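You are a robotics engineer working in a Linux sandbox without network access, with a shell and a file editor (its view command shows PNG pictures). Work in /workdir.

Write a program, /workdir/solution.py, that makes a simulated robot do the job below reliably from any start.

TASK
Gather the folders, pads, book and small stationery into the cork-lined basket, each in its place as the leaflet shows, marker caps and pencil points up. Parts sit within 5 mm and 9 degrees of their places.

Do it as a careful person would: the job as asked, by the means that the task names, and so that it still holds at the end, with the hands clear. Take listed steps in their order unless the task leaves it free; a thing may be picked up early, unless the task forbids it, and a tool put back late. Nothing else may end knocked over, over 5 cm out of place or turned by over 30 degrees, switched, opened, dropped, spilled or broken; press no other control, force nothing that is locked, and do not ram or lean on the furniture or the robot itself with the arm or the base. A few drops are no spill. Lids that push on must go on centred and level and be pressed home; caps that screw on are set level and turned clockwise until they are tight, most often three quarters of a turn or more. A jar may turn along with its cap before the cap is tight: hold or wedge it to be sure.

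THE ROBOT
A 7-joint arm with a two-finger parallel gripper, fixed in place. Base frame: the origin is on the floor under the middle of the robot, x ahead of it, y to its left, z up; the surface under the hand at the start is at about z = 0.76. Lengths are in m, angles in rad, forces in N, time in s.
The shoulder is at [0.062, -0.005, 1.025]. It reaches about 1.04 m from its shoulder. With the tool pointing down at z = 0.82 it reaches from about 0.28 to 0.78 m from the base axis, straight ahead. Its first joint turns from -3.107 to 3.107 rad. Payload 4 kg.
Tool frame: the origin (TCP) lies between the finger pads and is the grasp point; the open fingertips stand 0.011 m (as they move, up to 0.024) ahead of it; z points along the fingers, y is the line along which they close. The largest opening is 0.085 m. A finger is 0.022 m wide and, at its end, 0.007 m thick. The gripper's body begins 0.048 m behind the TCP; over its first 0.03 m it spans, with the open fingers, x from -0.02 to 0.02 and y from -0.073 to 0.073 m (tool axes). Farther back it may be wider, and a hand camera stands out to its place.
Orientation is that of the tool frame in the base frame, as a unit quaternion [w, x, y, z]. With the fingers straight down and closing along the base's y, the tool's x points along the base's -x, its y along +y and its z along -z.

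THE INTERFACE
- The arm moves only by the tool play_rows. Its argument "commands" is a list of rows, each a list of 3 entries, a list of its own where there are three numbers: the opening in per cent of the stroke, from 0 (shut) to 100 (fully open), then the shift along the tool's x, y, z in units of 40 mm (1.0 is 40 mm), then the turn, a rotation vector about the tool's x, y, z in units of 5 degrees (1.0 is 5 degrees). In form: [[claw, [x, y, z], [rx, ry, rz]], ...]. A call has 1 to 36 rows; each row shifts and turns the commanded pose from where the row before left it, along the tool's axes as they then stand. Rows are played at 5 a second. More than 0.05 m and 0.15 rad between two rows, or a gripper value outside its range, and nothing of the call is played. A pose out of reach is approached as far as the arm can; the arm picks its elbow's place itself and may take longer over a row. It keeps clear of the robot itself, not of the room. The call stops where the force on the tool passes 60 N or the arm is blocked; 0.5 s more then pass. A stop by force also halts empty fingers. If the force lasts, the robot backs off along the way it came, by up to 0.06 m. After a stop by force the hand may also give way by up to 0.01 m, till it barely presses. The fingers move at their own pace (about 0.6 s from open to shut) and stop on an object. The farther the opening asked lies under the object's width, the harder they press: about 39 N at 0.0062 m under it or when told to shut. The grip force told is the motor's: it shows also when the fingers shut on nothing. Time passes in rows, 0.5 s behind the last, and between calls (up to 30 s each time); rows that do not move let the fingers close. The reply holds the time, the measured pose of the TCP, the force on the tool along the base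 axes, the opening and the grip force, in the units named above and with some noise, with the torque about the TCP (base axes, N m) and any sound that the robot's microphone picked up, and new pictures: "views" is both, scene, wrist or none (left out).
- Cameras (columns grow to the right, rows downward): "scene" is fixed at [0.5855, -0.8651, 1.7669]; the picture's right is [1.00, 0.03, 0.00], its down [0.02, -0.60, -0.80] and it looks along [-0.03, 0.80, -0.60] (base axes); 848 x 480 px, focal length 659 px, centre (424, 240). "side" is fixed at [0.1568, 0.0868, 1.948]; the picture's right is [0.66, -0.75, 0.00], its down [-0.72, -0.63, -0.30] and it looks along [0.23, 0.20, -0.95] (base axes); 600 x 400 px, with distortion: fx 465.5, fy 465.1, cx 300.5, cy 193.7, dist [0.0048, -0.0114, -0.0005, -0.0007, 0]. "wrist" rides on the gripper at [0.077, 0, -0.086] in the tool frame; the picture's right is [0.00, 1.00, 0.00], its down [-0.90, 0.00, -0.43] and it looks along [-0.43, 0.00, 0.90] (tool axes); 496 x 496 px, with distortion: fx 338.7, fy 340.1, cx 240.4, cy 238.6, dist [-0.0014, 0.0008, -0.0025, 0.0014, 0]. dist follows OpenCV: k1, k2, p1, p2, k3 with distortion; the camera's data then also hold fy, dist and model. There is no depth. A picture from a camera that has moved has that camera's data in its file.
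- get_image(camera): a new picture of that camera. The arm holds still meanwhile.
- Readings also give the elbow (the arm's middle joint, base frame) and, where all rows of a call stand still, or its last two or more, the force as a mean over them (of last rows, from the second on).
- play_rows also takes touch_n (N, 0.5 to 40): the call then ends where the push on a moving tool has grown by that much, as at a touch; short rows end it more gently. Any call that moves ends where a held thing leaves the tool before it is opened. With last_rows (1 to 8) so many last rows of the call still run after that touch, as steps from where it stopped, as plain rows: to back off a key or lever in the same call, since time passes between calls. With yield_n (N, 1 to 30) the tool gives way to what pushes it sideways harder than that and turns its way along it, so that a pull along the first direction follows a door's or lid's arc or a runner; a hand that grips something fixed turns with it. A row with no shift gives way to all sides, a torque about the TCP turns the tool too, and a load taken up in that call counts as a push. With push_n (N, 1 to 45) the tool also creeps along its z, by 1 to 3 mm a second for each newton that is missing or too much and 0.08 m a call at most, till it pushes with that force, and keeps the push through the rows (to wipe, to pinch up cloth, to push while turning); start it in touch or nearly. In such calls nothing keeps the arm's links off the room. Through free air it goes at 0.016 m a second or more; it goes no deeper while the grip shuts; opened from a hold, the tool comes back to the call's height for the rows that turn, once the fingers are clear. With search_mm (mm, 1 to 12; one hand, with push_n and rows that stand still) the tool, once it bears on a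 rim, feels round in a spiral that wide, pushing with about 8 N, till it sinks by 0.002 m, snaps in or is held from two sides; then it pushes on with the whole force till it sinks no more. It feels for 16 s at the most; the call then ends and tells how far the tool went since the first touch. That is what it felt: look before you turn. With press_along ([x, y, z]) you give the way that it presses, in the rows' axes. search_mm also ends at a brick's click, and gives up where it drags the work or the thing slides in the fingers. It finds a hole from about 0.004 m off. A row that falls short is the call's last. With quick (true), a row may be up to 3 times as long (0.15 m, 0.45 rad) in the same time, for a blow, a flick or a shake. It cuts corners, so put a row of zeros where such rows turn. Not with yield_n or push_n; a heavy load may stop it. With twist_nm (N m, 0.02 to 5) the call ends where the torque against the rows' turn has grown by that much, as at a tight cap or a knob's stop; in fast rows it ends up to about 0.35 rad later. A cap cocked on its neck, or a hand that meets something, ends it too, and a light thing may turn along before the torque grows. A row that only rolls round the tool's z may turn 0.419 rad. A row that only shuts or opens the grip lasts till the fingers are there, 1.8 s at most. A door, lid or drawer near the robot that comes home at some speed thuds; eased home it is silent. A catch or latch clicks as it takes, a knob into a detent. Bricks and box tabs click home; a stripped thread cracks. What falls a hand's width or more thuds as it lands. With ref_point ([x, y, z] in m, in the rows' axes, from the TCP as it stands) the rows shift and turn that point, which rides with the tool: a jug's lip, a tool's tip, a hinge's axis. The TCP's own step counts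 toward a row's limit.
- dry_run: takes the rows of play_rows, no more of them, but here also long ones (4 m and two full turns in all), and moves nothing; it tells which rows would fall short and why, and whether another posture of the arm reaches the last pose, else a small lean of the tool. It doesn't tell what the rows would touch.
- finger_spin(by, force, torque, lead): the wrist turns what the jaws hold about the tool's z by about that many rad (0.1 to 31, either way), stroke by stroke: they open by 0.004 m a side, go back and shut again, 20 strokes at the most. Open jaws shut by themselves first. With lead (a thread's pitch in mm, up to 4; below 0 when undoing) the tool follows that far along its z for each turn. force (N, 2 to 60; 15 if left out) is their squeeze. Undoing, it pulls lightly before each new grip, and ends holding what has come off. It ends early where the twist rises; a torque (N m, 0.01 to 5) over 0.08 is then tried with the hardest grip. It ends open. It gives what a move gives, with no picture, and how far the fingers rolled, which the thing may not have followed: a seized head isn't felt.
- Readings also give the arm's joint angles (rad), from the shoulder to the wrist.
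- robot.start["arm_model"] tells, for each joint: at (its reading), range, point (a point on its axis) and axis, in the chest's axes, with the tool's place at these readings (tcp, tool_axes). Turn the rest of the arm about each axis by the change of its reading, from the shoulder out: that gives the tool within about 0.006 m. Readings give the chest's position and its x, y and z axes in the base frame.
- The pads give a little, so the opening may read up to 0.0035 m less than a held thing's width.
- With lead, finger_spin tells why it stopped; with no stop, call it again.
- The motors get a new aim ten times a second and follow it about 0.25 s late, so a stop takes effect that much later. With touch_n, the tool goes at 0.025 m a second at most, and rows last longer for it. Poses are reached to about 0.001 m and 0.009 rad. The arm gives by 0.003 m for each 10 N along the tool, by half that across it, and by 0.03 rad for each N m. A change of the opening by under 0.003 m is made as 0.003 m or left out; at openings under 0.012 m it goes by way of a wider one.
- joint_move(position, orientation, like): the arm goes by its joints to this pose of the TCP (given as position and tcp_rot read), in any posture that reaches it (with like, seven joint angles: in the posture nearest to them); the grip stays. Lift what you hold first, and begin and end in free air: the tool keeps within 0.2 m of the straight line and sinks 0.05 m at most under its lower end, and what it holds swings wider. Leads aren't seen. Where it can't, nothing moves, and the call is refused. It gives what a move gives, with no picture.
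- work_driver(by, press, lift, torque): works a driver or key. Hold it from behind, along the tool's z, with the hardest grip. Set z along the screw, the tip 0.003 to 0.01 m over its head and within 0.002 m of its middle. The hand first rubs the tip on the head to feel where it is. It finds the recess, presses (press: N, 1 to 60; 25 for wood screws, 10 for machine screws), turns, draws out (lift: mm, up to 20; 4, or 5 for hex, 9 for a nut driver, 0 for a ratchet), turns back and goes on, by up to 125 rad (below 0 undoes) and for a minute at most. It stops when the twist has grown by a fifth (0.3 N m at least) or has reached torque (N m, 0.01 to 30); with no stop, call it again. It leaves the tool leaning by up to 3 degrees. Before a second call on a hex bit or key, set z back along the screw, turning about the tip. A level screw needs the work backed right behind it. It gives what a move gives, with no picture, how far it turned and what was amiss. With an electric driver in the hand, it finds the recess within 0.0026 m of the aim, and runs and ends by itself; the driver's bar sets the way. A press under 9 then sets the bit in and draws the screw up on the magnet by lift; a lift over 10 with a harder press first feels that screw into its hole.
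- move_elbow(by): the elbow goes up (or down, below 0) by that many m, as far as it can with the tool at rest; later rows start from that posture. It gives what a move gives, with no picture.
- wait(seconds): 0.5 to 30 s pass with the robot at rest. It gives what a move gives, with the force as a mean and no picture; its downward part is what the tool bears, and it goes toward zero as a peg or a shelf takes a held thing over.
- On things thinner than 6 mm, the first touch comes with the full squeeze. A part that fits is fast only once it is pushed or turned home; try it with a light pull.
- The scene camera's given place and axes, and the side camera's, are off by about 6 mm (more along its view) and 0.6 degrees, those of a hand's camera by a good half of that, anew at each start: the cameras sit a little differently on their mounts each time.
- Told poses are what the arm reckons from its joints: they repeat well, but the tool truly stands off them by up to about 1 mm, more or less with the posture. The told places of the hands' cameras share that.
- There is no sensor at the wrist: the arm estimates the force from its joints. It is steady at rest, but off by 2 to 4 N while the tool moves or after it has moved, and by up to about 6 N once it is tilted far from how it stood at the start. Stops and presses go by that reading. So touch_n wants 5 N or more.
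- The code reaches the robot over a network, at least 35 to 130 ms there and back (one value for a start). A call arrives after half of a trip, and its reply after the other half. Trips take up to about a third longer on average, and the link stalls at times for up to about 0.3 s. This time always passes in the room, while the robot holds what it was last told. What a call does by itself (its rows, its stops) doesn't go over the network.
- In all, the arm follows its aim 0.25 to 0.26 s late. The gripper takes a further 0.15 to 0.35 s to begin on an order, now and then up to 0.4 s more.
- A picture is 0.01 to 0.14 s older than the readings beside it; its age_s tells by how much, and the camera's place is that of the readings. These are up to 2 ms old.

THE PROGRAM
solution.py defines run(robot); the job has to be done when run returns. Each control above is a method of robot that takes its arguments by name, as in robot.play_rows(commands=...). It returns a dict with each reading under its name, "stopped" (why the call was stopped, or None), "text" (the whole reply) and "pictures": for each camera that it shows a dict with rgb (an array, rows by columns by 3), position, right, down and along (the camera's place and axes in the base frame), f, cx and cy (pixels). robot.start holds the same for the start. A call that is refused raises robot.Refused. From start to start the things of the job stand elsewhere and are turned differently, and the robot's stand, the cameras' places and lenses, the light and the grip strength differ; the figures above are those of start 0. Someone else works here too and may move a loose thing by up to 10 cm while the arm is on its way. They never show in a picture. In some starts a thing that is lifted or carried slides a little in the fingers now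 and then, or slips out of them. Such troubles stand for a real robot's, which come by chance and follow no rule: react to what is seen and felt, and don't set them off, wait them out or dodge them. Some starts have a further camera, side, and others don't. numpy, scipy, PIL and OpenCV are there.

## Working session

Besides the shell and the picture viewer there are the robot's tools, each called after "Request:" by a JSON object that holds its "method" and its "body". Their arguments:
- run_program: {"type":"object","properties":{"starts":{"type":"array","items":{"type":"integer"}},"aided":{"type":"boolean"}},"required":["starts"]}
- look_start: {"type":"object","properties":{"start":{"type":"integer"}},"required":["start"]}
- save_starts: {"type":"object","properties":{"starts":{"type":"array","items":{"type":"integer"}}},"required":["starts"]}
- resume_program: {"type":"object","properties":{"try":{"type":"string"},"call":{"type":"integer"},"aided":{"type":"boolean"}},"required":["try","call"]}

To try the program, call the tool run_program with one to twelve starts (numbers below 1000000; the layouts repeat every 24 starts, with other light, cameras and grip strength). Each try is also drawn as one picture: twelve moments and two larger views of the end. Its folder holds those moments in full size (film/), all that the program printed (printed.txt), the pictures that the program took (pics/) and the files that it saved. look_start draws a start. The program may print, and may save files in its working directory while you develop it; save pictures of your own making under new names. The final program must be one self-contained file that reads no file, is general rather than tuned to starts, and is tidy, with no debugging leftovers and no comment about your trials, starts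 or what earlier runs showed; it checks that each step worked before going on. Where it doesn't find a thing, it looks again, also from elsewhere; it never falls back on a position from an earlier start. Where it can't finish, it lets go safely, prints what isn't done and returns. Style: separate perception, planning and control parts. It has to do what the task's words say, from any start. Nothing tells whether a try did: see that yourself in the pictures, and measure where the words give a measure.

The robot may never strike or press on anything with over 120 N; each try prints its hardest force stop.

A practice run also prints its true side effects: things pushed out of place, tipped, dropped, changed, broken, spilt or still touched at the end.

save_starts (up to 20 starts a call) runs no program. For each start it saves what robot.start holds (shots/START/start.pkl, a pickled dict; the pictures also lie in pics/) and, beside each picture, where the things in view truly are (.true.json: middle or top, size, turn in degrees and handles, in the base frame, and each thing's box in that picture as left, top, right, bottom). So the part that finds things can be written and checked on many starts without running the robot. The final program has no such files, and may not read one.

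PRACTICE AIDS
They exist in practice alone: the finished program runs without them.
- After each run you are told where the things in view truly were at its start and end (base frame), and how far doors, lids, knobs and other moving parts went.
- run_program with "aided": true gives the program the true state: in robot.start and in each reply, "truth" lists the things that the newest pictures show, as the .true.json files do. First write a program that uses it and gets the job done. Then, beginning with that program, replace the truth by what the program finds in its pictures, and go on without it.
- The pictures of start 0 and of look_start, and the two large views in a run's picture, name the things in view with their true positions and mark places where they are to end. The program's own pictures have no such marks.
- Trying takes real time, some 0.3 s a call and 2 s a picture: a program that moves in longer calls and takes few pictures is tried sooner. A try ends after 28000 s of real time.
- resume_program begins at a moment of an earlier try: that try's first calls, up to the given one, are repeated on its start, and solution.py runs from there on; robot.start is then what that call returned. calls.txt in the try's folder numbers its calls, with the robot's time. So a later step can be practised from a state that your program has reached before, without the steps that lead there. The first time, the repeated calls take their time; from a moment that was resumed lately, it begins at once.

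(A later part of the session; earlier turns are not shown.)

```bash
cd /workdir && wc -l dev/src/*.py && cat dev/src/a_geometry.py dev/src/b_robot.py
```

```text
  175 dev/src/a_geometry.py
  150 dev/src/b_robot.py
  165 dev/src/c1_shapes.py
  152 dev/src/c2_things.py
   88 dev/src/d1_views.py
  152 dev/src/d2_fits.py
  234 dev/src/d3_scene.py
   79 dev/src/d4_grip.py
  259 dev/src/e_planning.py
  113 dev/src/f_control.py
  299 dev/src/g_job.py
 1866 total
"""Fills the cork-lined basket with the stationery, step by step as its leaflet shows.

Parts: geometry helpers, what is known of the things, perception, planning, control, the job.
Poses are 4x4 matrices in the base frame; lengths are in metres, angles in radians.
"""
import itertools
from dataclasses import dataclass, field

import cv2
import numpy as np
from scipy.optimize import least_squares
from scipy.spatial import ConvexHull
from scipy.spatial.transform import Rotation

# ======================================================================================
# Geometry
# ======================================================================================

MM = 0.001
DEG = np.pi / 180
X, Y, Z = np.eye(3)


def unit(v):
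    v = np.asarray(v, float)
    return v / np.maximum(np.linalg.norm(v, axis=-1, keepdims=True), 1e-12)


def rot(vector):
    """Rotation matrix of a rotation vector."""
    return cv2.Rodrigues(np.asarray(vector, float).reshape(3, 1))[0]


def rotvec(matrix):
    return Rotation.from_matrix(matrix[:3, :3]).as_rotvec()


def pose(position=(0, 0, 0), rotation=None):
    out = np.eye(4)
    out[:3, 3] = position
    if rotation is not None:
        out[:3, :3] = rotation
    return out


def turn(vector):
    return pose(rotation=rot(vector))


def upright(x, y, z, yaw):
    return pose((x, y, z), rot(Z * yaw))


def twist(six):
    """Pose of a shift and a rotation vector."""
    return pose(six[:3], rot(six[3:6]))


def inverse(frame):
    return pose(-frame[:3, :3].T @ frame[:3, 3], frame[:3, :3].T)


def carry(frame, points):
    return np.asarray(points, float) @ frame[:3, :3].T + frame[:3, 3]


def shifted(frame, by):
    """The pose moved by a vector given in the base frame."""
    return pose(by) @ frame


def yaw_of(frame):
    return np.arctan2(frame[1, 0], frame[0, 0])


def wrap(angle):
    return (angle + np.pi) % (2 * np.pi) - np.pi


def gap(a, b):
    """Distance and angle between two poses."""
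    return np.linalg.norm(a[:3, 3] - b[:3, 3]), np.linalg.norm(rotvec(a[:3, :3].T @ b[:3, :3]))


def between(a, b, share):
    step = rotvec(a[:3, :3].T @ b[:3, :3])
    return pose(a[:3, 3] + share * (b[:3, 3] - a[:3, 3]), a[:3, :3] @ rot(share * step))


def subdivide(a, b, length, angle):
    """Poses after a, up to b, no farther apart than the given length and angle."""
    distance, rotation = gap(a, b)
    count = max(1, int(np.ceil(max(distance / length, rotation / angle) - 1e-9)))
    return [between(a, b, (k + 1) / count) for k in range(count)]


def box_corners(size, centre=(0, 0, 0)):
    return np.array(list(itertools.product((-0.5, 0.5), repeat=3))) * size + centre


@dataclass
class Box:
    frame: np.ndarray
    size: np.ndarray
    name: str = ""

    @staticmethod
    def spanning(x, y, z, name=""):
        """The box between the given limits along the three axes."""
        limits = np.sort(np.array([x, y, z], float), axis=1)
        return Box(pose(limits.mean(1)), limits[:, 1] - limits[:, 0], name)

    @staticmethod
    def bar(a, b, width, thickness, name=""):
        """A bar from a to b with its ends drawn out; the width lies along x where it can."""
        a, b = np.asarray(a, float), np.asarray(b, float)
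        along = unit(b - a)
        across = unit(np.cross(along, X if abs(along[0]) < 0.9 else Y))
        axes = np.array([np.cross(across, along), across, along]).T
        return Box(pose((a + b) / 2, axes), np.array([width, thickness, np.linalg.norm(b - a) + thickness]), name)

    def at(self, frame):
        return Box(frame @ self.frame, self.size, self.name)

    def grown(self, by):
        return Box(self.frame, self.size + 2 * np.asarray(by), self.name)

    def corners(self):
        return carry(self.frame, box_corners(self.size))

    def blocks(self, eye, points):
        """Which of the points the box hides from the eye."""
        back = inverse(self.frame)
        start = carry(back, eye)
        way = carry(back, points) - start
        way[np.abs(way) < 1e-12] = 1e-12
        a, b = (-self.size / 2 - start) / way, (self.size / 2 - start) / way
        enter, leave = np.minimum(a, b).max(-1), np.maximum(a, b).min(-1)
        return (enter < leave) & (enter < 1) & (leave > 0)


class Boxes:
    """Many boxes at once."""

    WIDE = 0.03  # wider gaps all read as this

    def __init__(self, boxes):
        self.frames = np.array([box.frame for box in boxes]).reshape(-1, 4, 4)
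        self.halves = np.array([box.size for box in boxes]).reshape(-1, 3) / 2

    def lowest(self, frame):
        frames = frame @ self.frames
        return np.min(frames[:, 2, 3] - np.sum(np.abs(frames[:, 2, :3]) * self.halves, axis=1))

    def distances(self, points):
        """From each point to each box."""
        local = np.einsum("nmi,mij->nmj", points[:, None] - self.frames[:, :3, 3], self.frames[:, :3, :3])
        return np.linalg.norm(np.maximum(np.abs(local) - self.halves, 0), axis=2)

    def gap_to(self, others, frame=np.eye(4)):
        """The narrowest gap between these boxes, put at a pose, and the others; overlaps are negative."""
        frames = frame @ self.frames
        i, j = np.nonzero(others.distances(frames[:, :3, 3]) - np.linalg.norm(self.halves, axis=1)[:, None] < self.WIDE)
        if not len(i):
            return self.WIDE
        mine, theirs = frames[i, :3, :3], others.frames[j, :3, :3]
        my_axes, their_axes = mine.transpose(0, 2, 1), theirs.transpose(0, 2, 1)
        crossed = np.cross(my_axes[:, :, None], their_axes[:, None, :]).reshape(-1, 9, 3)
        axes = unit(np.concatenate([my_axes, their_axes, crossed], axis=1))
        apart = np.abs(axes @ (frames[i, :3, 3:] - others.frames[j, :3, 3:]))
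        apart -= np.abs(axes @ mine) @ self.halves[i][:, :, None] + np.abs(axes @ theirs) @ others.halves[j][:, :, None]
        apart[np.linalg.norm(axes, axis=2) < 0.5] = -np.inf
        return min(apart.max(1).min(), self.WIDE)


# ======================================================================================
# The robot's shape and kinematics
# ======================================================================================

FULL_OPENING = 0.0853
CAMERA_MOUNT = pose((0.077, 0, -0.086), rot(Y * -25.46 * DEG) @ rot(Z * 90 * DEG))
TOOL_DOWN = np.diag([1.0, -1.0, -1.0])  # fingers down, the camera towards +x
MAST = [
    Box.spanning((-0.092, -0.028), (0.128, 0.192), (0.7, 1.55), "mast"),
    Box.spanning((-0.13, 0.04), (0.06, 0.26), (1.52, 1.72), "head"),
]


def fingertip(opening):
    """How far the fingertips stand ahead of the TCP; they swing on links."""
    return np.sqrt(0.0575**2 - (opening / 2 - 0.0057) ** 2) - 0.033


def hand_boxes(opening):
    """The gripper, its cameras and the wrist, in the tool frame."""
    tip, half = fingertip(opening), opening / 2
    swing = np.arcsin(0.037 / 0.0575) - np.arcsin((half - 0.0057) / 0.0575) - 0.12
    boxes = []
    for side in (-1, 1):
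        knuckle = np.array([0, side * (half + 0.0255), tip - 0.051])
        crank = np.array([0, side * (0.0306 + 0.0317 * np.cos(swing)), -0.0835 + 0.0317 * np.sin(swing)])
        root = np.array([0, side * (half + 0.0075), tip - 0.0445])
        boxes += [
            Box.spanning((-0.011, 0.011), (side * half, side * (half + 0.0075)), (tip - 0.038, tip), "pad"),
            Box.bar((0, side * (half + 0.005), tip - 0.024), root + Y * side * 0.002, 0.022, 0.01, "finger"),
            Box.bar((0, side * (half + 0.009), tip - 0.031), knuckle, 0.027, 0.011, "finger"),
            Box.bar(knuckle, crank, 0.027, 0.013, "finger"),
            Box.bar((0, side * 0.0306, -0.0835), crank, 0.02, 0.014, "finger"),
            Box.bar((0, side * 0.0132, -0.0775), root, 0.039, 0.012, "finger"),
        ]
    return boxes + [
        Box.spanning((-0.031, 0.031), (-0.0425, 0.0425), (-0.11, -0.0635), "palm"),
        Box.spanning((-0.058, -0.03), (-0.021, 0.021), (-0.125, -0.075), "plug"),
        Box.spanning((0.062, 0.105), (-0.016, 0.016), (-0.122, -0.079), "camera"),
        Box.spanning((0.03, 0.07), (-0.008, 0.008), (-0.135, -0.098), "camera"),
        Box.spanning((0.03, 0.084), (-0.05, 0.05), (-0.175, -0.136), "camera"),
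        Box.spanning((-0.04, 0.04), (-0.04, 0.04), (-0.22, -0.1), "wrist"),
        Box.spanning((-0.05, 0.05), (-0.05, 0.05), (-0.355, -0.22), "wrist"),
    ]


class Kinematics:
    """The arm as turns about its joints' axes; the spare freedom keeps the elbow up."""

    LIMIT_MARGIN = 0.06
    LINK_RADIUS = 0.055
    MAST_MARGIN = 0.03
    STRAIGHTEST_ELBOW = 0.2
    HAND_LENGTH = 0.31

    def __init__(self, start):
        model = start["arm_model"]
        chest = pose(start["chest position"], np.array(start["chest axes"]).T)
        self.zero = np.array(model["at"])
        self.axes = unit(model["axis"]) @ chest[:3, :3].T
        self.points = carry(chest, model["point"])
        self.tool = chest @ pose(model["tcp"], Rotation.from_matrix(np.array(model["tool_axes"]).T).as_matrix())
        self.low, self.high = (np.array(model["range"]) + [self.LIMIT_MARGIN, -self.LIMIT_MARGIN]).T
        self.low[3] = self.STRAIGHTEST_ELBOW
        self.shoulder = self.points[1]
        self.mast = Boxes(MAST)

    def chain(self, joints):
        """The tool's pose, and a point on each joint's axis with that axis."""
        rotation, shift = np.eye(3), np.zeros(3)
        points, axes = np.empty((7, 3)), np.empty((7, 3))
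        for k, change in enumerate(joints - self.zero):
            points[k], axes[k] = rotation @ self.points[k] + shift, rotation @ self.axes[k]
            rotation = rotation @ rot(self.axes[k] * change)
            shift = points[k] - rotation @ self.points[k]
        return pose(shift, rotation) @ self.tool, points, axes

    def forward(self, joints):
        return self.chain(joints)[0]

    def _wrist(self, tool):
        return tool[:3, 3] - self.HAND_LENGTH * tool[:3, 2] - self.shoulder

    def stretch(self, tool):
        """How far the wrist is from the shoulder."""
        return np.linalg.norm(self._wrist(tool))

    def posture(self, target):
        """Joint angles for a pose with the elbow up, or else swung a little aside; None if out of reach."""
        if not 0.2 < self.stretch(target) < 0.74:
            return None
        found = []
        for swivel in (0, 0.45, -0.45, 0.9, -0.9):
            joints = self._converge(target, self._first_guess(target, swivel))
            if joints is not None:
                joints[6] = wrap(joints[6])
                found.append((self.strain(joints), tuple(joints)))
                if min(found)[0] < 0.5:
                    break
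        return np.array(min(found)[1]) if found and np.isfinite(min(found)[0]) else None

    def strain(self, joints):
        """A cost that grows towards the joints' limits and towards the robot's mast."""
        room = np.minimum(joints - self.low, self.high - joints) / 0.25
        room = np.r_[room, (self.clearance(joints, self.mast) - self.MAST_MARGIN) / 0.02]
        return np.inf if room.min() < 0 else np.sum(np.maximum(0, 1 - room)) * 3 + abs(joints[2])

    def solve(self, target, seed):
        """Joint angles for a pose near to the seed; None if out of reach."""
        joints = self._converge(target, np.array(seed, float))
        return joints if joints is not None and np.isfinite(self.strain(joints)) else None

    def _converge(self, target, joints):
        for _ in range(40):
            tool, points, axes = self.chain(joints)
            spin = cv2.Rodrigues(target[:3, :3] @ tool[:3, :3].T)[0].ravel()
            error = np.r_[target[:3, 3] - tool[:3, 3], 0.3 * spin]
            if np.abs(error).max() < 2e-4:
                return joints
            jacobian = np.vstack([np.cross(axes, tool[:3, 3] - points).T, 0.3 * axes.T])
            jacobian[:, 2] = 0
            step = jacobian.T @ np.linalg.solve(jacobian @ jacobian.T + 1e-4 * np.eye(6), error)
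            joints = joints + step * min(1, 0.5 / np.abs(step).max())
        return None

    def _first_guess(self, target, swivel):
        """Puts the wrist in its place, then turns its three joints, the first of them as little as can be."""
        wrist = self._wrist(target)
        joints = np.array([np.arctan2(wrist[1], wrist[0]), 0.4, swivel, 1.5, 0, 0, 0])
        for _ in range(8):
            _, points, axes = self.chain(joints)
            jacobian = np.cross(axes, points[5] - points).T[:, [0, 1, 3]]
            step = np.linalg.lstsq(jacobian, self.shoulder + wrist - points[5], rcond=1e-3)[0]
            joints[[0, 1, 3]] += np.clip(step, -0.5, 0.5)
        tool, _, axes = self.chain(joints)
        frame = np.array([np.cross(axes[5], axes[4]), axes[5], axes[4]]).T
        change = frame.T @ target[:3, :3] @ tool[:3, :3].T @ frame
        first, bend, last = Rotation.from_matrix(change).as_euler("ZYZ")
        if abs(first) > np.pi / 2:
            first, bend, last = wrap(first + np.pi), -bend, wrap(last + np.pi)
        joints[4:] = first, bend, last * np.sign(axes[6] @ axes[4])
        return joints

    def clearance(self, joints, obstacles):
        """The gap between obstacles and the links from the middle of the upper arm to the wrist."""
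        shoulder, elbow, wrist = self.chain(joints)[1][[1, 3, 5]]
        links = np.vstack([np.linspace((shoulder + elbow) / 2, elbow, 5), np.linspace(elbow, wrist, 8)])
        return obstacles.distances(links).min() - self.LINK_RADIUS
```

```bash
cd /workdir && cat dev/src/c1_shapes.py dev/src/c2_things.py
```

```text
# ======================================================================================
# Shapes and colours
# ======================================================================================


@dataclass
class Colour:
    hue: tuple
    saturation: tuple
    value: tuple

    def likeness(self, hsv):
        def band(x, limits, softness):
            return np.clip(1 + np.minimum(x - limits[0], limits[1] - x) / softness, 0, 1)

        middle = np.mean(self.hue)
        hue = (hsv[..., 0] - middle + 180) % 360 - 180 + middle
        return band(hue, self.hue, 6) * band(hsv[..., 1], self.saturation, 0.1) * band(hsv[..., 2], self.value, 0.1)


COLOURS = {
    "red": Colour((-12, 8), (0.52, 1), (0.2, 2)),
    "orange": Colour((22, 31), (0.7, 1), (0.5, 2)),
    "bright orange": Colour((22, 31), (0.68, 1), (0.8, 2)),
    "manila": Colour((38, 47), (0.45, 0.75), (0.25, 2)),
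    "yellow": Colour((46, 58), (0.64, 1), (0.2, 2)),
    "green": Colour((115, 150), (0.35, 1), (0.2, 2)),
    "teal": Colour((158, 186), (0.42, 1), (0.15, 2)),
    "sky": Colour((198, 213), (0.5, 1), (0.18, 2)),
    "blue": Colour((213, 232), (0.47, 0.85), (0.26, 2)),
    "purple": Colour((275, 315), (0.35, 1), (0.1, 0.8)),
    "pink": Colour((320, 355), (0.24, 0.48), (0.4, 2)),
    "eraser": Colour((-2, 12), (0.36, 0.56), (0.5, 2)),
    "wood": Colour((33, 44), (0.3, 0.5), (0.6, 2)),
    "white": Colour((0, 360), (0, 0.22), (0.55, 2)),
    "paper": Colour((0, 360), (0, 0.16), (0.42, 2)),
    "card": Colour((50, 170), (0, 0.36), (0.3, 2)),
    "grey": Colour((0, 360), (0, 0.15), (0.3, 0.8)),
    "black": Colour((0, 360), (0, 1), (0, 0.17)),
}
CORK_RGB = np.array([172.0, 132.0, 83.0])
RELIEF = "relief"  # in place of a colour: brighter than what lies beside it
EDGE = "edge"  # in place of a colour: any change will do


@dataclass
class Outline:
    """Points on edges, with the edge's direction, the way out of the thing and the colour inside."""

    points: np.ndarray
    tangents: np.ndarray
    normals: np.ndarray
    colours: np.ndarray

    @staticmethod
    def joined(outlines):
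        return Outline(*(np.concatenate(column) for column in zip(*(vars(o).values() for o in outlines))))

    def only(self, chosen):
        return Outline(*(column[chosen] for column in vars(self).values()))

    def at(self, frame):
        axes = frame[:3, :3].T
        return Outline(carry(frame, self.points), self.tangents @ axes, self.normals @ axes, self.colours)


class Piece:
    """A convex piece of one colour, given by its corners in millimetres."""

    def __init__(self, colour, corners):
        hull = ConvexHull(np.asarray(corners, float) * MM)
        self.colour = colour
        self.corners = hull.points[hull.vertices]
        self.planes = hull.equations
        edges = [
            (face, other, *np.delete(hull.simplices[face], k))
            for face, neighbours in enumerate(hull.neighbors)
            for k, other in enumerate(neighbours)
            if face < other and self.planes[face, :3] @ self.planes[other, :3] < 1 - 1e-9
        ]
        self.faces, self.ends = np.array(edges)[:, :2], hull.points[np.array(edges)[:, 2:]]

    def silhouette(self, eye, spacing):
        facing = self.planes[:, :3] @ eye + self.planes[:, 3] > 0
        ends = self.ends[facing[self.faces[:, 0]] != facing[self.faces[:, 1]]]
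        counts = np.maximum(1, np.round(np.linalg.norm(ends[:, 1] - ends[:, 0], axis=1) / spacing)).astype(int)
        shares = np.concatenate([(np.arange(n) + 0.5) / n for n in counts])[:, None]
        a, b = np.repeat(ends, counts, axis=0).transpose(1, 0, 2)
        normals = unit(np.cross(b - a, a - eye))
        normals *= np.sign(np.sum(normals * (a - self.corners.mean(0)), axis=1))[:, None]
        return Outline(a + shares * (b - a), unit(b - a), normals, np.full(len(a), self.colour, object))

    def crossed(self, eye, points, reach):
        """Which rays from the eye meet the piece within the given share of the way to their point."""
        rate = (points - eye) @ self.planes[:, :3].T
        rate[np.abs(rate) < 1e-12] = 1e-12
        share = -(self.planes[:, :3] @ eye + self.planes[:, 3]) / rate
        enter, leave = np.where(rate < 0, share, 0).max(1), np.where(rate > 0, share, np.inf).min(1)
        return (enter < leave) & (enter < reach)


def block(colour, x, y, z, bevel=0.0):
    """A block between limits; a single number is a width about the middle."""
    limits = np.array([(-side / 2, side / 2) if np.isscalar(side) else side for side in (x, y, z)], float)
    size = limits[:, 1] - limits[:, 0]
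    return Piece(colour, np.vstack([box_corners(size - 2 * bevel * (1 - axis), limits.mean(1)) for axis in np.eye(3)]))


def rod(colour, *rings):
    """A round piece along z, by the height and diameter of its rings."""
    angles = np.arange(16) * np.pi / 8
    return Piece(colour, [(d / 2 * np.cos(a), d / 2 * np.sin(a), z) for z, d in rings for a in angles])


class Shape:
    """How a thing looks: convex pieces in its own frame."""

    def __init__(self, *pieces):
        self.pieces = pieces

    def outline(self, eye, spacing):
        parts = []
        for piece in self.pieces:
            outline = piece.silhouette(eye, spacing)
            beside = outline.points + 0.3 * MM * outline.normals
            hidden = np.zeros(len(beside), bool)
            for other in self.pieces:
                if other is not piece:
                    hidden |= other.crossed(eye, beside, np.inf if other.colour == piece.colour else 0.99)
            parts.append(outline.only(~hidden))
        return Outline.joined(parts)


class Assembly:
    """Shapes that keep their places to each other."""

    def __init__(self, members):
        self.members = list(members)

    def outline(self, eye, spacing):
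        return Outline.joined(shape.outline(carry(inverse(at), eye), spacing).at(at) for shape, at in self.members)


class Pattern:
    """Flat rectangles and circles, darker inside than the surface round them, or the other way round."""

    def __init__(self, rectangles, circles=(), borders=()):
        self.rectangles, self.circles, self.borders = list(rectangles), list(circles), list(borders)

    def outline(self, eye, spacing):
        points, normals = [], []
        for sign, (*centre, width, height) in [(-1, r) for r in self.rectangles] + [(1, r) for r in self.borders]:
            for along, across, length, breadth in ((X, Y, width, height), (Y, X, height, width)):
                count = max(2, int(length / spacing))
                for side, share in itertools.product((-1, 1), np.linspace(-1, 1, count)):
                    points.append(np.r_[centre, 0] + along * share * (length / 2 - 3 * MM) + across * side * breadth / 2)
                    normals.append(sign * side * across)
        for *centre, diameter in self.circles:
            for angle in np.arange(12) * np.pi / 6:
                normals.append(-np.array([np.cos(angle), np.sin(angle), 0]))
                points.append(np.r_[centre, 0] - normals[-1] * diameter / 2)
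        normals = np.array(normals)
        return Outline(np.array(points), np.cross(normals, Z), normals, np.full(len(normals), RELIEF, object))


# ======================================================================================
# The things of the job
# ======================================================================================

TABLE = 0.76
CORK_TOP = TABLE + 0.0565
CORK = np.array([0, 0, 332.1, 241.6]) * MM


@dataclass(eq=False)
class Part:
    """A thing that goes into the basket.

    Its frame has the origin under its foot, x along its width, y away from its front and z up, as it stands
    in the basket. The basket's frame lies in the middle of the cork's top: x to the right, y to the back.
    """

    name: str
    size: np.ndarray
    shape: Shape
    mouth: np.ndarray  # middle, then width and breadth, or diameter
    depth: float
    kind: str
    home: np.ndarray = None  # where it stands in the rack or lies on the pen rest
    turns: int = 1  # in how many turns about z it looks the same
    bodies: list = field(default_factory=list)

    def __post_init__(self):
        self.size, self.mouth, self.depth = np.array(self.size) * MM, np.array(self.mouth) * MM, self.depth * MM
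        self.bodies = self.bodies or [Box(pose(Z * self.size[2] / 2), self.size)]
        for body in self.bodies:
            body.name = self.name

    @property
    def seat(self):
        return pose((*self.mouth[:2], -self.depth))


def in_rack(x, y, lean=0.0):
    return pose(np.array([x, y, 5]) * MM, rot(X * -lean * DEG))


def on_rest(place, length, height):
    """Pens lie side by side along the rest's y, pointing along its x."""
    return pose(np.array([-length / 2, place, height]) * MM, rot(Y * 90 * DEG))


def folder(name, colour, v, y):
    shape = Shape(block(colour, 305, 6, (0, 225)))
    return Part(name, (305, 6, 225), shape, (0, v, 311.5, 9), 48.5, "flat", in_rack(0, y, 2))


def pad(name, colour, size, mouth, home, depth=48.5):
    width, thickness, height = size
    top = block("white", width, thickness, (height - 0.2, height))
    cover = block(colour, width, (-thickness / 2 - 0.1, -thickness / 2), (0, height - 0.1))
    return Part(name, size, Shape(top, cover), mouth, depth, "flat", in_rack(*home))


def marker(colour, u, place):
    shape = Shape(rod(colour, (0, 12), (2.5, 15), (12, 16.2)), rod("white", (12, 16.2), (96.3, 16.2)),
                  rod(colour, (96.3, 16.4), (130, 16.4), (134, 15), (136, 12)))
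    return Part(f"{colour} marker", (16, 16, 136), shape, (u, -45.8, 18.9), 38.5, "pen", on_rest(place, 136, 23), 0)


def pencil(name, u, place):
    shape = Shape(rod("eraser", (0, 5), (1, 6), (5, 6)), rod("green", (18.3, 7), (156.5, 7)),
                  rod("wood", (156.5, 6.6), (170, 1.6)))
    return Part(name, (7.4, 7.4, 175), shape, (u, -7.8, 10.9), 43.5, "pen", on_rest(place, 175, 19), 0)


def stapler(colour, length, u, width):
    end = length / 2
    profile = [(-end, 11, 0), (-end, 11, 4), (end - 3, 11, 0), (end - 3, 11, 4), (1 - end, 8.2, 19.5),
               (-0.69 * end, 10.9, 22.5), (0.22 * end, 7.5, 28.5), (0.81 * end, 6.1, 29.8), (end - 0.5, 6.9, 24),
               (end - 7.3, 11, 23.5), (end, 6.2, 14.6)]
    shape = Shape(Piece(colour, [(x, side * y, z) for x, y, z in profile for side in (-1, 1)]))
    return Part(f"{colour} stapler", (length, 22, 29), shape, (u, -50.6, width, 26.3), 9.5, "small")


def charger(colour, u):
    shape = Shape(block(colour, 37.8, 23.6, (0, 42.5), bevel=1.7))
    bodies = [Box.spanning((-0.019, 0.019), (-0.012, 0.012), (0, 0.042)),
              Box.spanning((-0.012, 0.012), (-0.002, 0.002), (0.042, 0.061))]
    return Part(f"{colour} charger", (38, 24, 42), shape, (u, -94.7, 42.1, 28.1), 14.5, "small", turns=2, bodies=bodies)


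def battery_pack():
    shape = Shape(block("card", 75, (7.5, 8.3), (0, 110), bevel=0.3))
    bodies = [Box.spanning((-0.0375, 0.0375), (0.0075, 0.0085), (0, 0.11)),
              Box.spanning((-0.031, 0.031), (-0.0085, 0.0075), (0, 0.055))]
    return Part("battery pack", (75, 17, 110), shape, (12.1, -6.8, 79.8, 20.7), 28.5, "pack", in_rack(-90, -130),
                bodies=bodies)


def glue_stick():
    shape = Shape(rod("black", (0, 20.6), (11.4, 20.6)), rod("orange", (11.4, 21.3), (84.5, 21.3), (85.5, 19.3)))
    return Part("glue stick", (21, 21, 85.5), shape, (135.1, -91.8, 23.8), 28.5, "small", turns=0)


STEPS = [  # in the leaflet's order
    folder("manila folder", "manila", 103.2, -4),
    folder("payroll folder", "teal", 78.2, 38),
    pad("blue steno pad", "sky", (146, 8, 214), (80, 52.2, 151.6, 11.5), (-80, -87.5)),
    pad("yellow steno pad", "yellow", (146, 8, 214), (-80, 52.2, 151.6, 11.5), (80, -46)),
    pad("black notebook", "black", (142, 8, 195), (80, 25.2, 147.7, 11.6), (-80, -46)),
    pad("red notebook", "red", (142, 8, 195), (-80, 25.2, 147.7, 11.6), (79.3, -88.3)),
    battery_pack(),
    pad("book", "purple", (110, 16, 175), (-97.9, -6.8, 115.7, 19.7), (59.5, -129.7), 43.5),
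    pencil("left pencil", 98.1, 40),
    pencil("right pencil", 138.1, -40),
    marker("red", 68.1, 0),
    marker("green", 105.1, -80),
    marker("blue", 142.1, 80),
    stapler("yellow", 66, -7.8, 71.2),
    stapler("red", 92, -107.7, 97.3),
    charger("teal", -79.8),
    charger("grey", -134.8),
    glue_stick(),
    Part("pink cube", (45, 45, 41.6), Shape(block("pink", 45, 45, (0, 41.6))), (66.1, -88.7, 49, 49), 14.5, "small", turns=4),
    Part("staple box", (60, 20, 38), Shape(block("blue", 60, 20, (0, 38))), (-11.8, -94.6, 64.2, 24), 14.5, "small",
         turns=2),
]


def pockets(parts, borders=()):
    return Pattern(*([part.mouth for part in parts if len(part.mouth) == n] for n in (4, 3)), borders)


BASKET = pockets(STEPS, [CORK])
RACKED = [part for part in STEPS if part.kind in ("flat", "pack")]
PENS = [part for part in STEPS if part.kind == "pen"]
LEAFLET_LEAN = turn(X * -30 * DEG)
LEAFLET = Assembly([(Shape(block("paper", 420, (0, 1), (0, 300))), LEAFLET_LEAN)])


def solid(name, x, y, z):
    return Box.spanning(*np.array([x, y, z]) * MM, name)


FIXTURES = {
    "basket": [solid("cork", (-178, 178), (-133, 133), (-56, 0))]
    + [solid("rim", (-181, 181), (side * 123, side * 136), (-56, 4)) for side in (-1, 1)]
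    + [solid("rim", (side * 168, side * 181), (-136, 136), (-56, 4)) for side in (-1, 1)],
    "rack": [solid("rack", (-168, 168), (-157, 67), (0, 35))],
    "pen rest": [solid("pen rest", (-46, 46), (-102, 102), (0, 6))]
    + [solid("rail", (side * 36, side * 45), (-102, 102), (0, 24)) for side in (-1, 1)],
    "leaflet": [solid("leaflet", (-215, 215), (-5, 10), (0, 305)).at(LEAFLET_LEAN),
                solid("leaflet", (-215, 215), (150, 260), (0, 250))],
}
```

```bash
cd /workdir && cat dev/src/d1_views.py dev/src/d2_fits.py
```

```text
# ======================================================================================
# Perception: pictures, outlines and fits
# ======================================================================================


class View:
    """One picture of the wrist camera, with what the hand hides in it."""

    def __init__(self, picture, opening, mount_error=np.eye(4), gains=(1, 1, 1)):
        axes = np.array([picture["right"], picture["down"], picture["along"]]).T
        self.told = pose(picture["position"], Rotation.from_matrix(axes).as_matrix())
        self.tool = self.told @ inverse(CAMERA_MOUNT)
        self.focal = np.array([picture["f"], picture.get("fy", picture["f"])])
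        self.centre = np.array([picture["cx"], picture["cy"]])
        self.distortion = np.array(picture.get("dist", np.zeros(5)), float)
        self.raw = np.asarray(picture["rgb"], np.float32)
        self.opening = opening
        self.adjust(mount_error, gains)

    def adjust(self, mount_error, gains):
        """Takes in what is known of the camera's mount and of its colour cast."""
        self.frame = self.told @ mount_error
        self.eye = self.frame[:3, 3]
        self.rgb = self.raw * np.float32(gains)
        self.maps = {}
        self.free = np.zeros(self.raw.shape[:2], np.uint8)
        self.free[3:-3, 3:-3] = 1
        self.leave_out(hand_boxes(self.opening)[:13])

    def leave_out(self, boxes):
        """Disregards what lies behind boxes that are given in the tool frame."""
        self.free[self.covered([box.grown(1.2 * MM).at(self.tool) for box in boxes])] = 0

    def covered(self, boxes):
        """Which pixels the boxes cover."""
        mask = np.zeros_like(self.free)
        for box in boxes:
            cv2.fillConvexPoly(mask, cv2.convexHull(np.round(self.project(box.corners())).astype(np.int32)), 1)
        return mask > 0

    def project(self, points):
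        """Pixels of points; those behind the camera fall far outside."""
        local = carry(inverse(self.frame), points)
        depth = np.maximum(local[..., 2], 0.1 * np.hypot(local[..., 0], local[..., 1]) + 1e-9)
        x, y = local[..., 0] / depth, local[..., 1] / depth
        square = x * x + y * y
        k1, k2, p1, p2 = np.multiply.outer(self.distortion[:4], square < 2)
        gain = 1 + square * (k1 + square * k2)
        bent = np.stack([x * gain + 2 * p1 * x * y + p2 * (square + 2 * x * x),
                         y * gain + 2 * p2 * x * y + p1 * (square + 2 * y * y)], axis=-1)
        return bent * self.focal + self.centre

    def rays(self, pixels):
        """Rays of pixels in the camera's frame, at unit depth."""
        matrix = np.array([[self.focal[0], 0, self.centre[0]], [0, self.focal[1], self.centre[1]], [0, 0, 1]])
        flat = cv2.undistortPoints(np.reshape(pixels, (-1, 1, 2)).astype(float), matrix, self.distortion)
        return np.c_[flat.reshape(-1, 2), np.ones(len(flat))]

    def sample(self, image, pixels, smooth=cv2.INTER_LINEAR):
        """An image's values at pixels (an array of rows of them); zero outside."""
        pixels = np.asarray(pixels, np.float32)
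        return cv2.remap(image, pixels[..., 0], pixels[..., 1], smooth)

    def shows(self, pixels):
        return self.sample(self.free, pixels[None], cv2.INTER_NEAREST)[0] > 0

    def contrast(self, blur):
        """How fast the colour changes at each pixel, and in which direction."""
        if blur not in self.maps:
            smooth = cv2.GaussianBlur(self.rgb, (0, 0), blur)
            dx, dy = (cv2.Sobel(smooth, cv2.CV_32F, *order) / 8 for order in ((1, 0), (0, 1)))
            difference, mixed = np.sum(dx * dx - dy * dy, axis=2), 2 * np.sum(dx * dy, axis=2)
            angle = np.arctan2(mixed, difference) / 2
            self.maps[blur] = np.hypot(difference, mixed) ** 0.5, np.dstack([np.cos(angle), np.sin(angle)])
        return self.maps[blur]

    def likeness(self, colour):
        """How well each pixel agrees with a colour, from 0 to 1."""
        if colour == RELIEF and colour not in self.maps:
            light = np.log(cv2.GaussianBlur(self.rgb, (0, 0), 0.8).sum(2) + 40)
            self.maps[colour] = np.clip((light - cv2.GaussianBlur(light, (0, 0), 10)) / 0.15, -1, 1)
        if colour not in self.maps:
            if "hsv" not in self.maps:
                self.maps["hsv"] = cv2.cvtColor(cv2.GaussianBlur(self.rgb, (0, 0), 0.7) / 255, cv2.COLOR_RGB2HSV)
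            self.maps[colour] = COLOURS[colour].likeness(self.maps["hsv"]).astype(np.float32)
        return self.maps[colour]


@dataclass
class Sighting:
    """Edges of a shape as one view shows them: for each point, the line that it must lie on."""

    view: View
    points: np.ndarray
    lines: np.ndarray
    weights: np.ndarray
    expected: int

    def misses(self, frame, camera=None):
        """How far, in pixels, the points lie off their lines when the shape is at that pose."""
        local = carry(inverse(self.view.frame if camera is None else camera) @ frame, self.points)
        return self.view.focal[0] * np.sum(self.lines * local, axis=1) / local[:, 2]


def visible_outline(view, shape, frame, hiders):
    eye = carry(inverse(frame), view.eye)
    spacing = np.clip(5 * np.linalg.norm(eye - Z * 0.05) / view.focal[0], 2 * MM, 6 * MM)
    outline = shape.outline(eye, spacing)
    seen = outline.at(frame)
    pixels = view.project(seen.points)
    share = np.linalg.norm(view.project(seen.points + spacing * seen.tangents) - pixels, axis=1) / 3.5
    keep = view.shows(pixels) & (np.diff(np.floor(np.r_[0, np.cumsum(np.minimum(share, 1))] + 0.5)) > 0)
    for box in hiders:
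        keep &= ~box.blocks(view.eye, seen.points + 1 * MM * seen.normals)
    return outline.only(keep)


def find_edges(view, shape, frame, reach, hiders=(), leniency=0.0):
    """Searches across the shape's outline, up to so many pixels, for where the picture has its edges.

    The leniency is what an edge counts that has not the expected colour inside.
    """
    outline = visible_outline(view, shape, frame, hiders)
    if len(outline.points) < 3:
        return Sighting(view, np.zeros((0, 3)), np.zeros((0, 3)), np.zeros(0), 0)
    seen = outline.at(frame)
    pixels = view.project(seen.points)
    along = unit(view.project(seen.points + 1e-4 * seen.tangents) - pixels)
    across = np.c_[along[:, 1], -along[:, 0]]
    across *= np.sign(np.sum((view.project(seen.points + 1e-4 * seen.normals) - pixels) * across, axis=1))[:, None]

    steps = np.arange(-np.ceil(reach) - 3, np.ceil(reach) + 3.01, 0.5)
    track = pixels[:, None] + across[:, None] * steps[:, None]
    profile = np.mean([view.sample(view.rgb, track + k * along[:, None], cv2.INTER_CUBIC) for k in (-1, 0, 1)], axis=0)
    fall = profile[:, 4:-6] - profile[:, 6:-4]
    change = np.linalg.norm(fall, axis=2)
    fitting = np.ones((len(pixels), len(steps) - 12))
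    for colour in set(outline.colours):
        rows = outline.colours == colour
        if colour == RELIEF:
            change[rows] = np.maximum(fall[rows].sum(2), 0) / np.sqrt(3)
        elif colour != EDGE:
            like = view.sample(view.likeness(colour), track[rows])
            inside = np.maximum(np.maximum(like[:, 1:-11], like[:, 3:-9]), like[:, 5:-7])
            fitting[rows] = np.maximum(inside, leniency) * (1 - 0.7 * np.minimum(like[:, 9:-3], like[:, 11:-1]))
    before, here, after = change[:, :-2], change[:, 1:-1], change[:, 2:]
    offsets = steps[6:-6] + 0.25 * (before - after) / np.minimum(before - 2 * here + after, -1e-6)
    clear = view.sample(view.free, track[:, 6:-6], cv2.INTER_NEAREST) > 0
    merit = ((here >= before) & (here > after) & (here > 5) & clear) * fitting * here / (here + 10)
    best = np.arange(len(pixels)), np.argmax(merit * np.exp(-0.4 * (steps[6:-6] / reach) ** 2), axis=1)
    good = merit[best] > 0.1
    if not good.any():
        return Sighting(view, np.zeros((0, 3)), np.zeros((0, 3)), np.zeros(0), len(good))
    found = (pixels + across * offsets[best][:, None])[good]
    lines = np.cross(view.rays(found), view.rays(found + along[good]))
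    lines /= np.linalg.norm(lines[:, :2], axis=1, keepdims=True)
    return Sighting(view, outline.points[good], lines, np.minimum(2 * merit[best][good], 1), len(good))


@dataclass
class Fit:
    frame: np.ndarray
    support: float  # the share of the outline in sight that lies on edges of the picture
    count: int  # how many points of the outline were in sight

    def holds(self, support=0.55, count=15):
        return self.support >= support and self.count >= count


def solve_robustly(misses, weights, freedom, tolerance, step):
    """Gauss-Newton on pixel misses, against a prior of zero with the given spreads."""
    freedom = np.asarray(freedom, float)
    weights = weights * min(1, 60 / max(weights.sum(), 1)) / 0.5**2
    for round_ in range(6):
        now = misses(step)
        slopes = np.array([misses(step + 1e-6 * axis) - now for axis in np.eye(len(step))]).T / 1e-6
        trust = weights / (1 + (now / (tolerance * max(1, 3 - round_))) ** 2) ** 2
        normal = slopes.T @ (slopes * trust[:, None]) + np.diag(freedom**-2)
        step = step - np.linalg.solve(normal, slopes.T @ (trust * now) + step / freedom**2)
    return step


def fit_shape(shape, guess, views, freedom, hiders=(), reaches=(8, 4, 2), pivot=np.eye(4), leniency=0.0):
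    """Moves a shape from its guessed pose until its outline lies on the edges of the views.

    The freedom gives the spreads of shift and turn along the axes of the pivot, a pose in the shape's frame.
    """
    frame, back = guess, inverse(pivot)
    for reach in reaches:
        sightings = [find_edges(view, shape, frame, reach, hiders, leniency) for view in views]
        offset = back @ inverse(guess) @ frame @ pivot
        start = np.r_[offset[:3, 3], rotvec(offset)]

        def misses(step):
            return np.concatenate([s.misses(guess @ pivot @ twist(step) @ back) for s in sightings])

        weights = np.concatenate([s.weights for s in sightings])
        step = solve_robustly(misses, weights, freedom, max(0.7, reach / 4), start)
        frame = guess @ pivot @ twist(step) @ back
    count = sum(s.expected for s in sightings)
    return Fit(frame, np.sum(weights * np.exp(-0.5 * (misses(step) / 1.0) ** 2)) / max(count, 1), count)


def scan(views, marks, centre, reach, yaws, step=3 * MM, keep=3):
    """The best upright poses, within reach of a centre, for marks: (colour, weight, points in the thing's frame)."""
    radius = max(np.linalg.norm(points[:, :2], axis=1).max() for _, _, points in marks)
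    cells, border = int(reach / step), int(radius / step) + 2
    ticks = np.arange(-cells - border, cells + border + 1) * step
    grid = np.stack(np.meshgrid(centre[0] + ticks, centre[1] + ticks, indexing="ij"), axis=-1)
    layers = {}

    def layer(colour, level):
        if (colour, level) not in layers:
            points = np.dstack([grid, np.full(grid.shape[:2], centre[2] + level * 4 * MM)])
            total, seen = 0, 0
            for view in views:
                pixels = view.project(points)
                free = view.sample(view.free, pixels, cv2.INTER_NEAREST).astype(np.float32)
                total, seen = total + free * view.sample(view.likeness(colour), pixels), seen + free
            layers[colour, level] = total / (seen + 0.3)
        return layers[colour, level]

    size = 2 * cells + 1
    scores = np.zeros((len(yaws), size, size), np.float32)
    for score, yaw in zip(scores, yaws):
        for colour, weight, points in marks:
            places = np.round(points @ rot(Z * yaw).T / [step, step, 4 * MM]).astype(int) + [border, border, 0]
            part = np.zeros_like(score)
            for i, j, level in places:
                part += layer(colour, level)[i:i + size, j:j + size]
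            score += weight / len(points) * part
    best = []
    for _ in range(keep):
        k, i, j = np.unravel_index(np.argmax(scores), scores.shape)
        best.append((float(scores[k, i, j]), upright(*grid[i + border, j + border], centre[2], yaws[k])))
        alike = np.abs(wrap(np.asarray(yaws) - yaws[k])) < 30 * DEG
        scores[alike, max(0, i - 4):i + 5, max(0, j - 4):j + 5] = -np.inf
    return best
```

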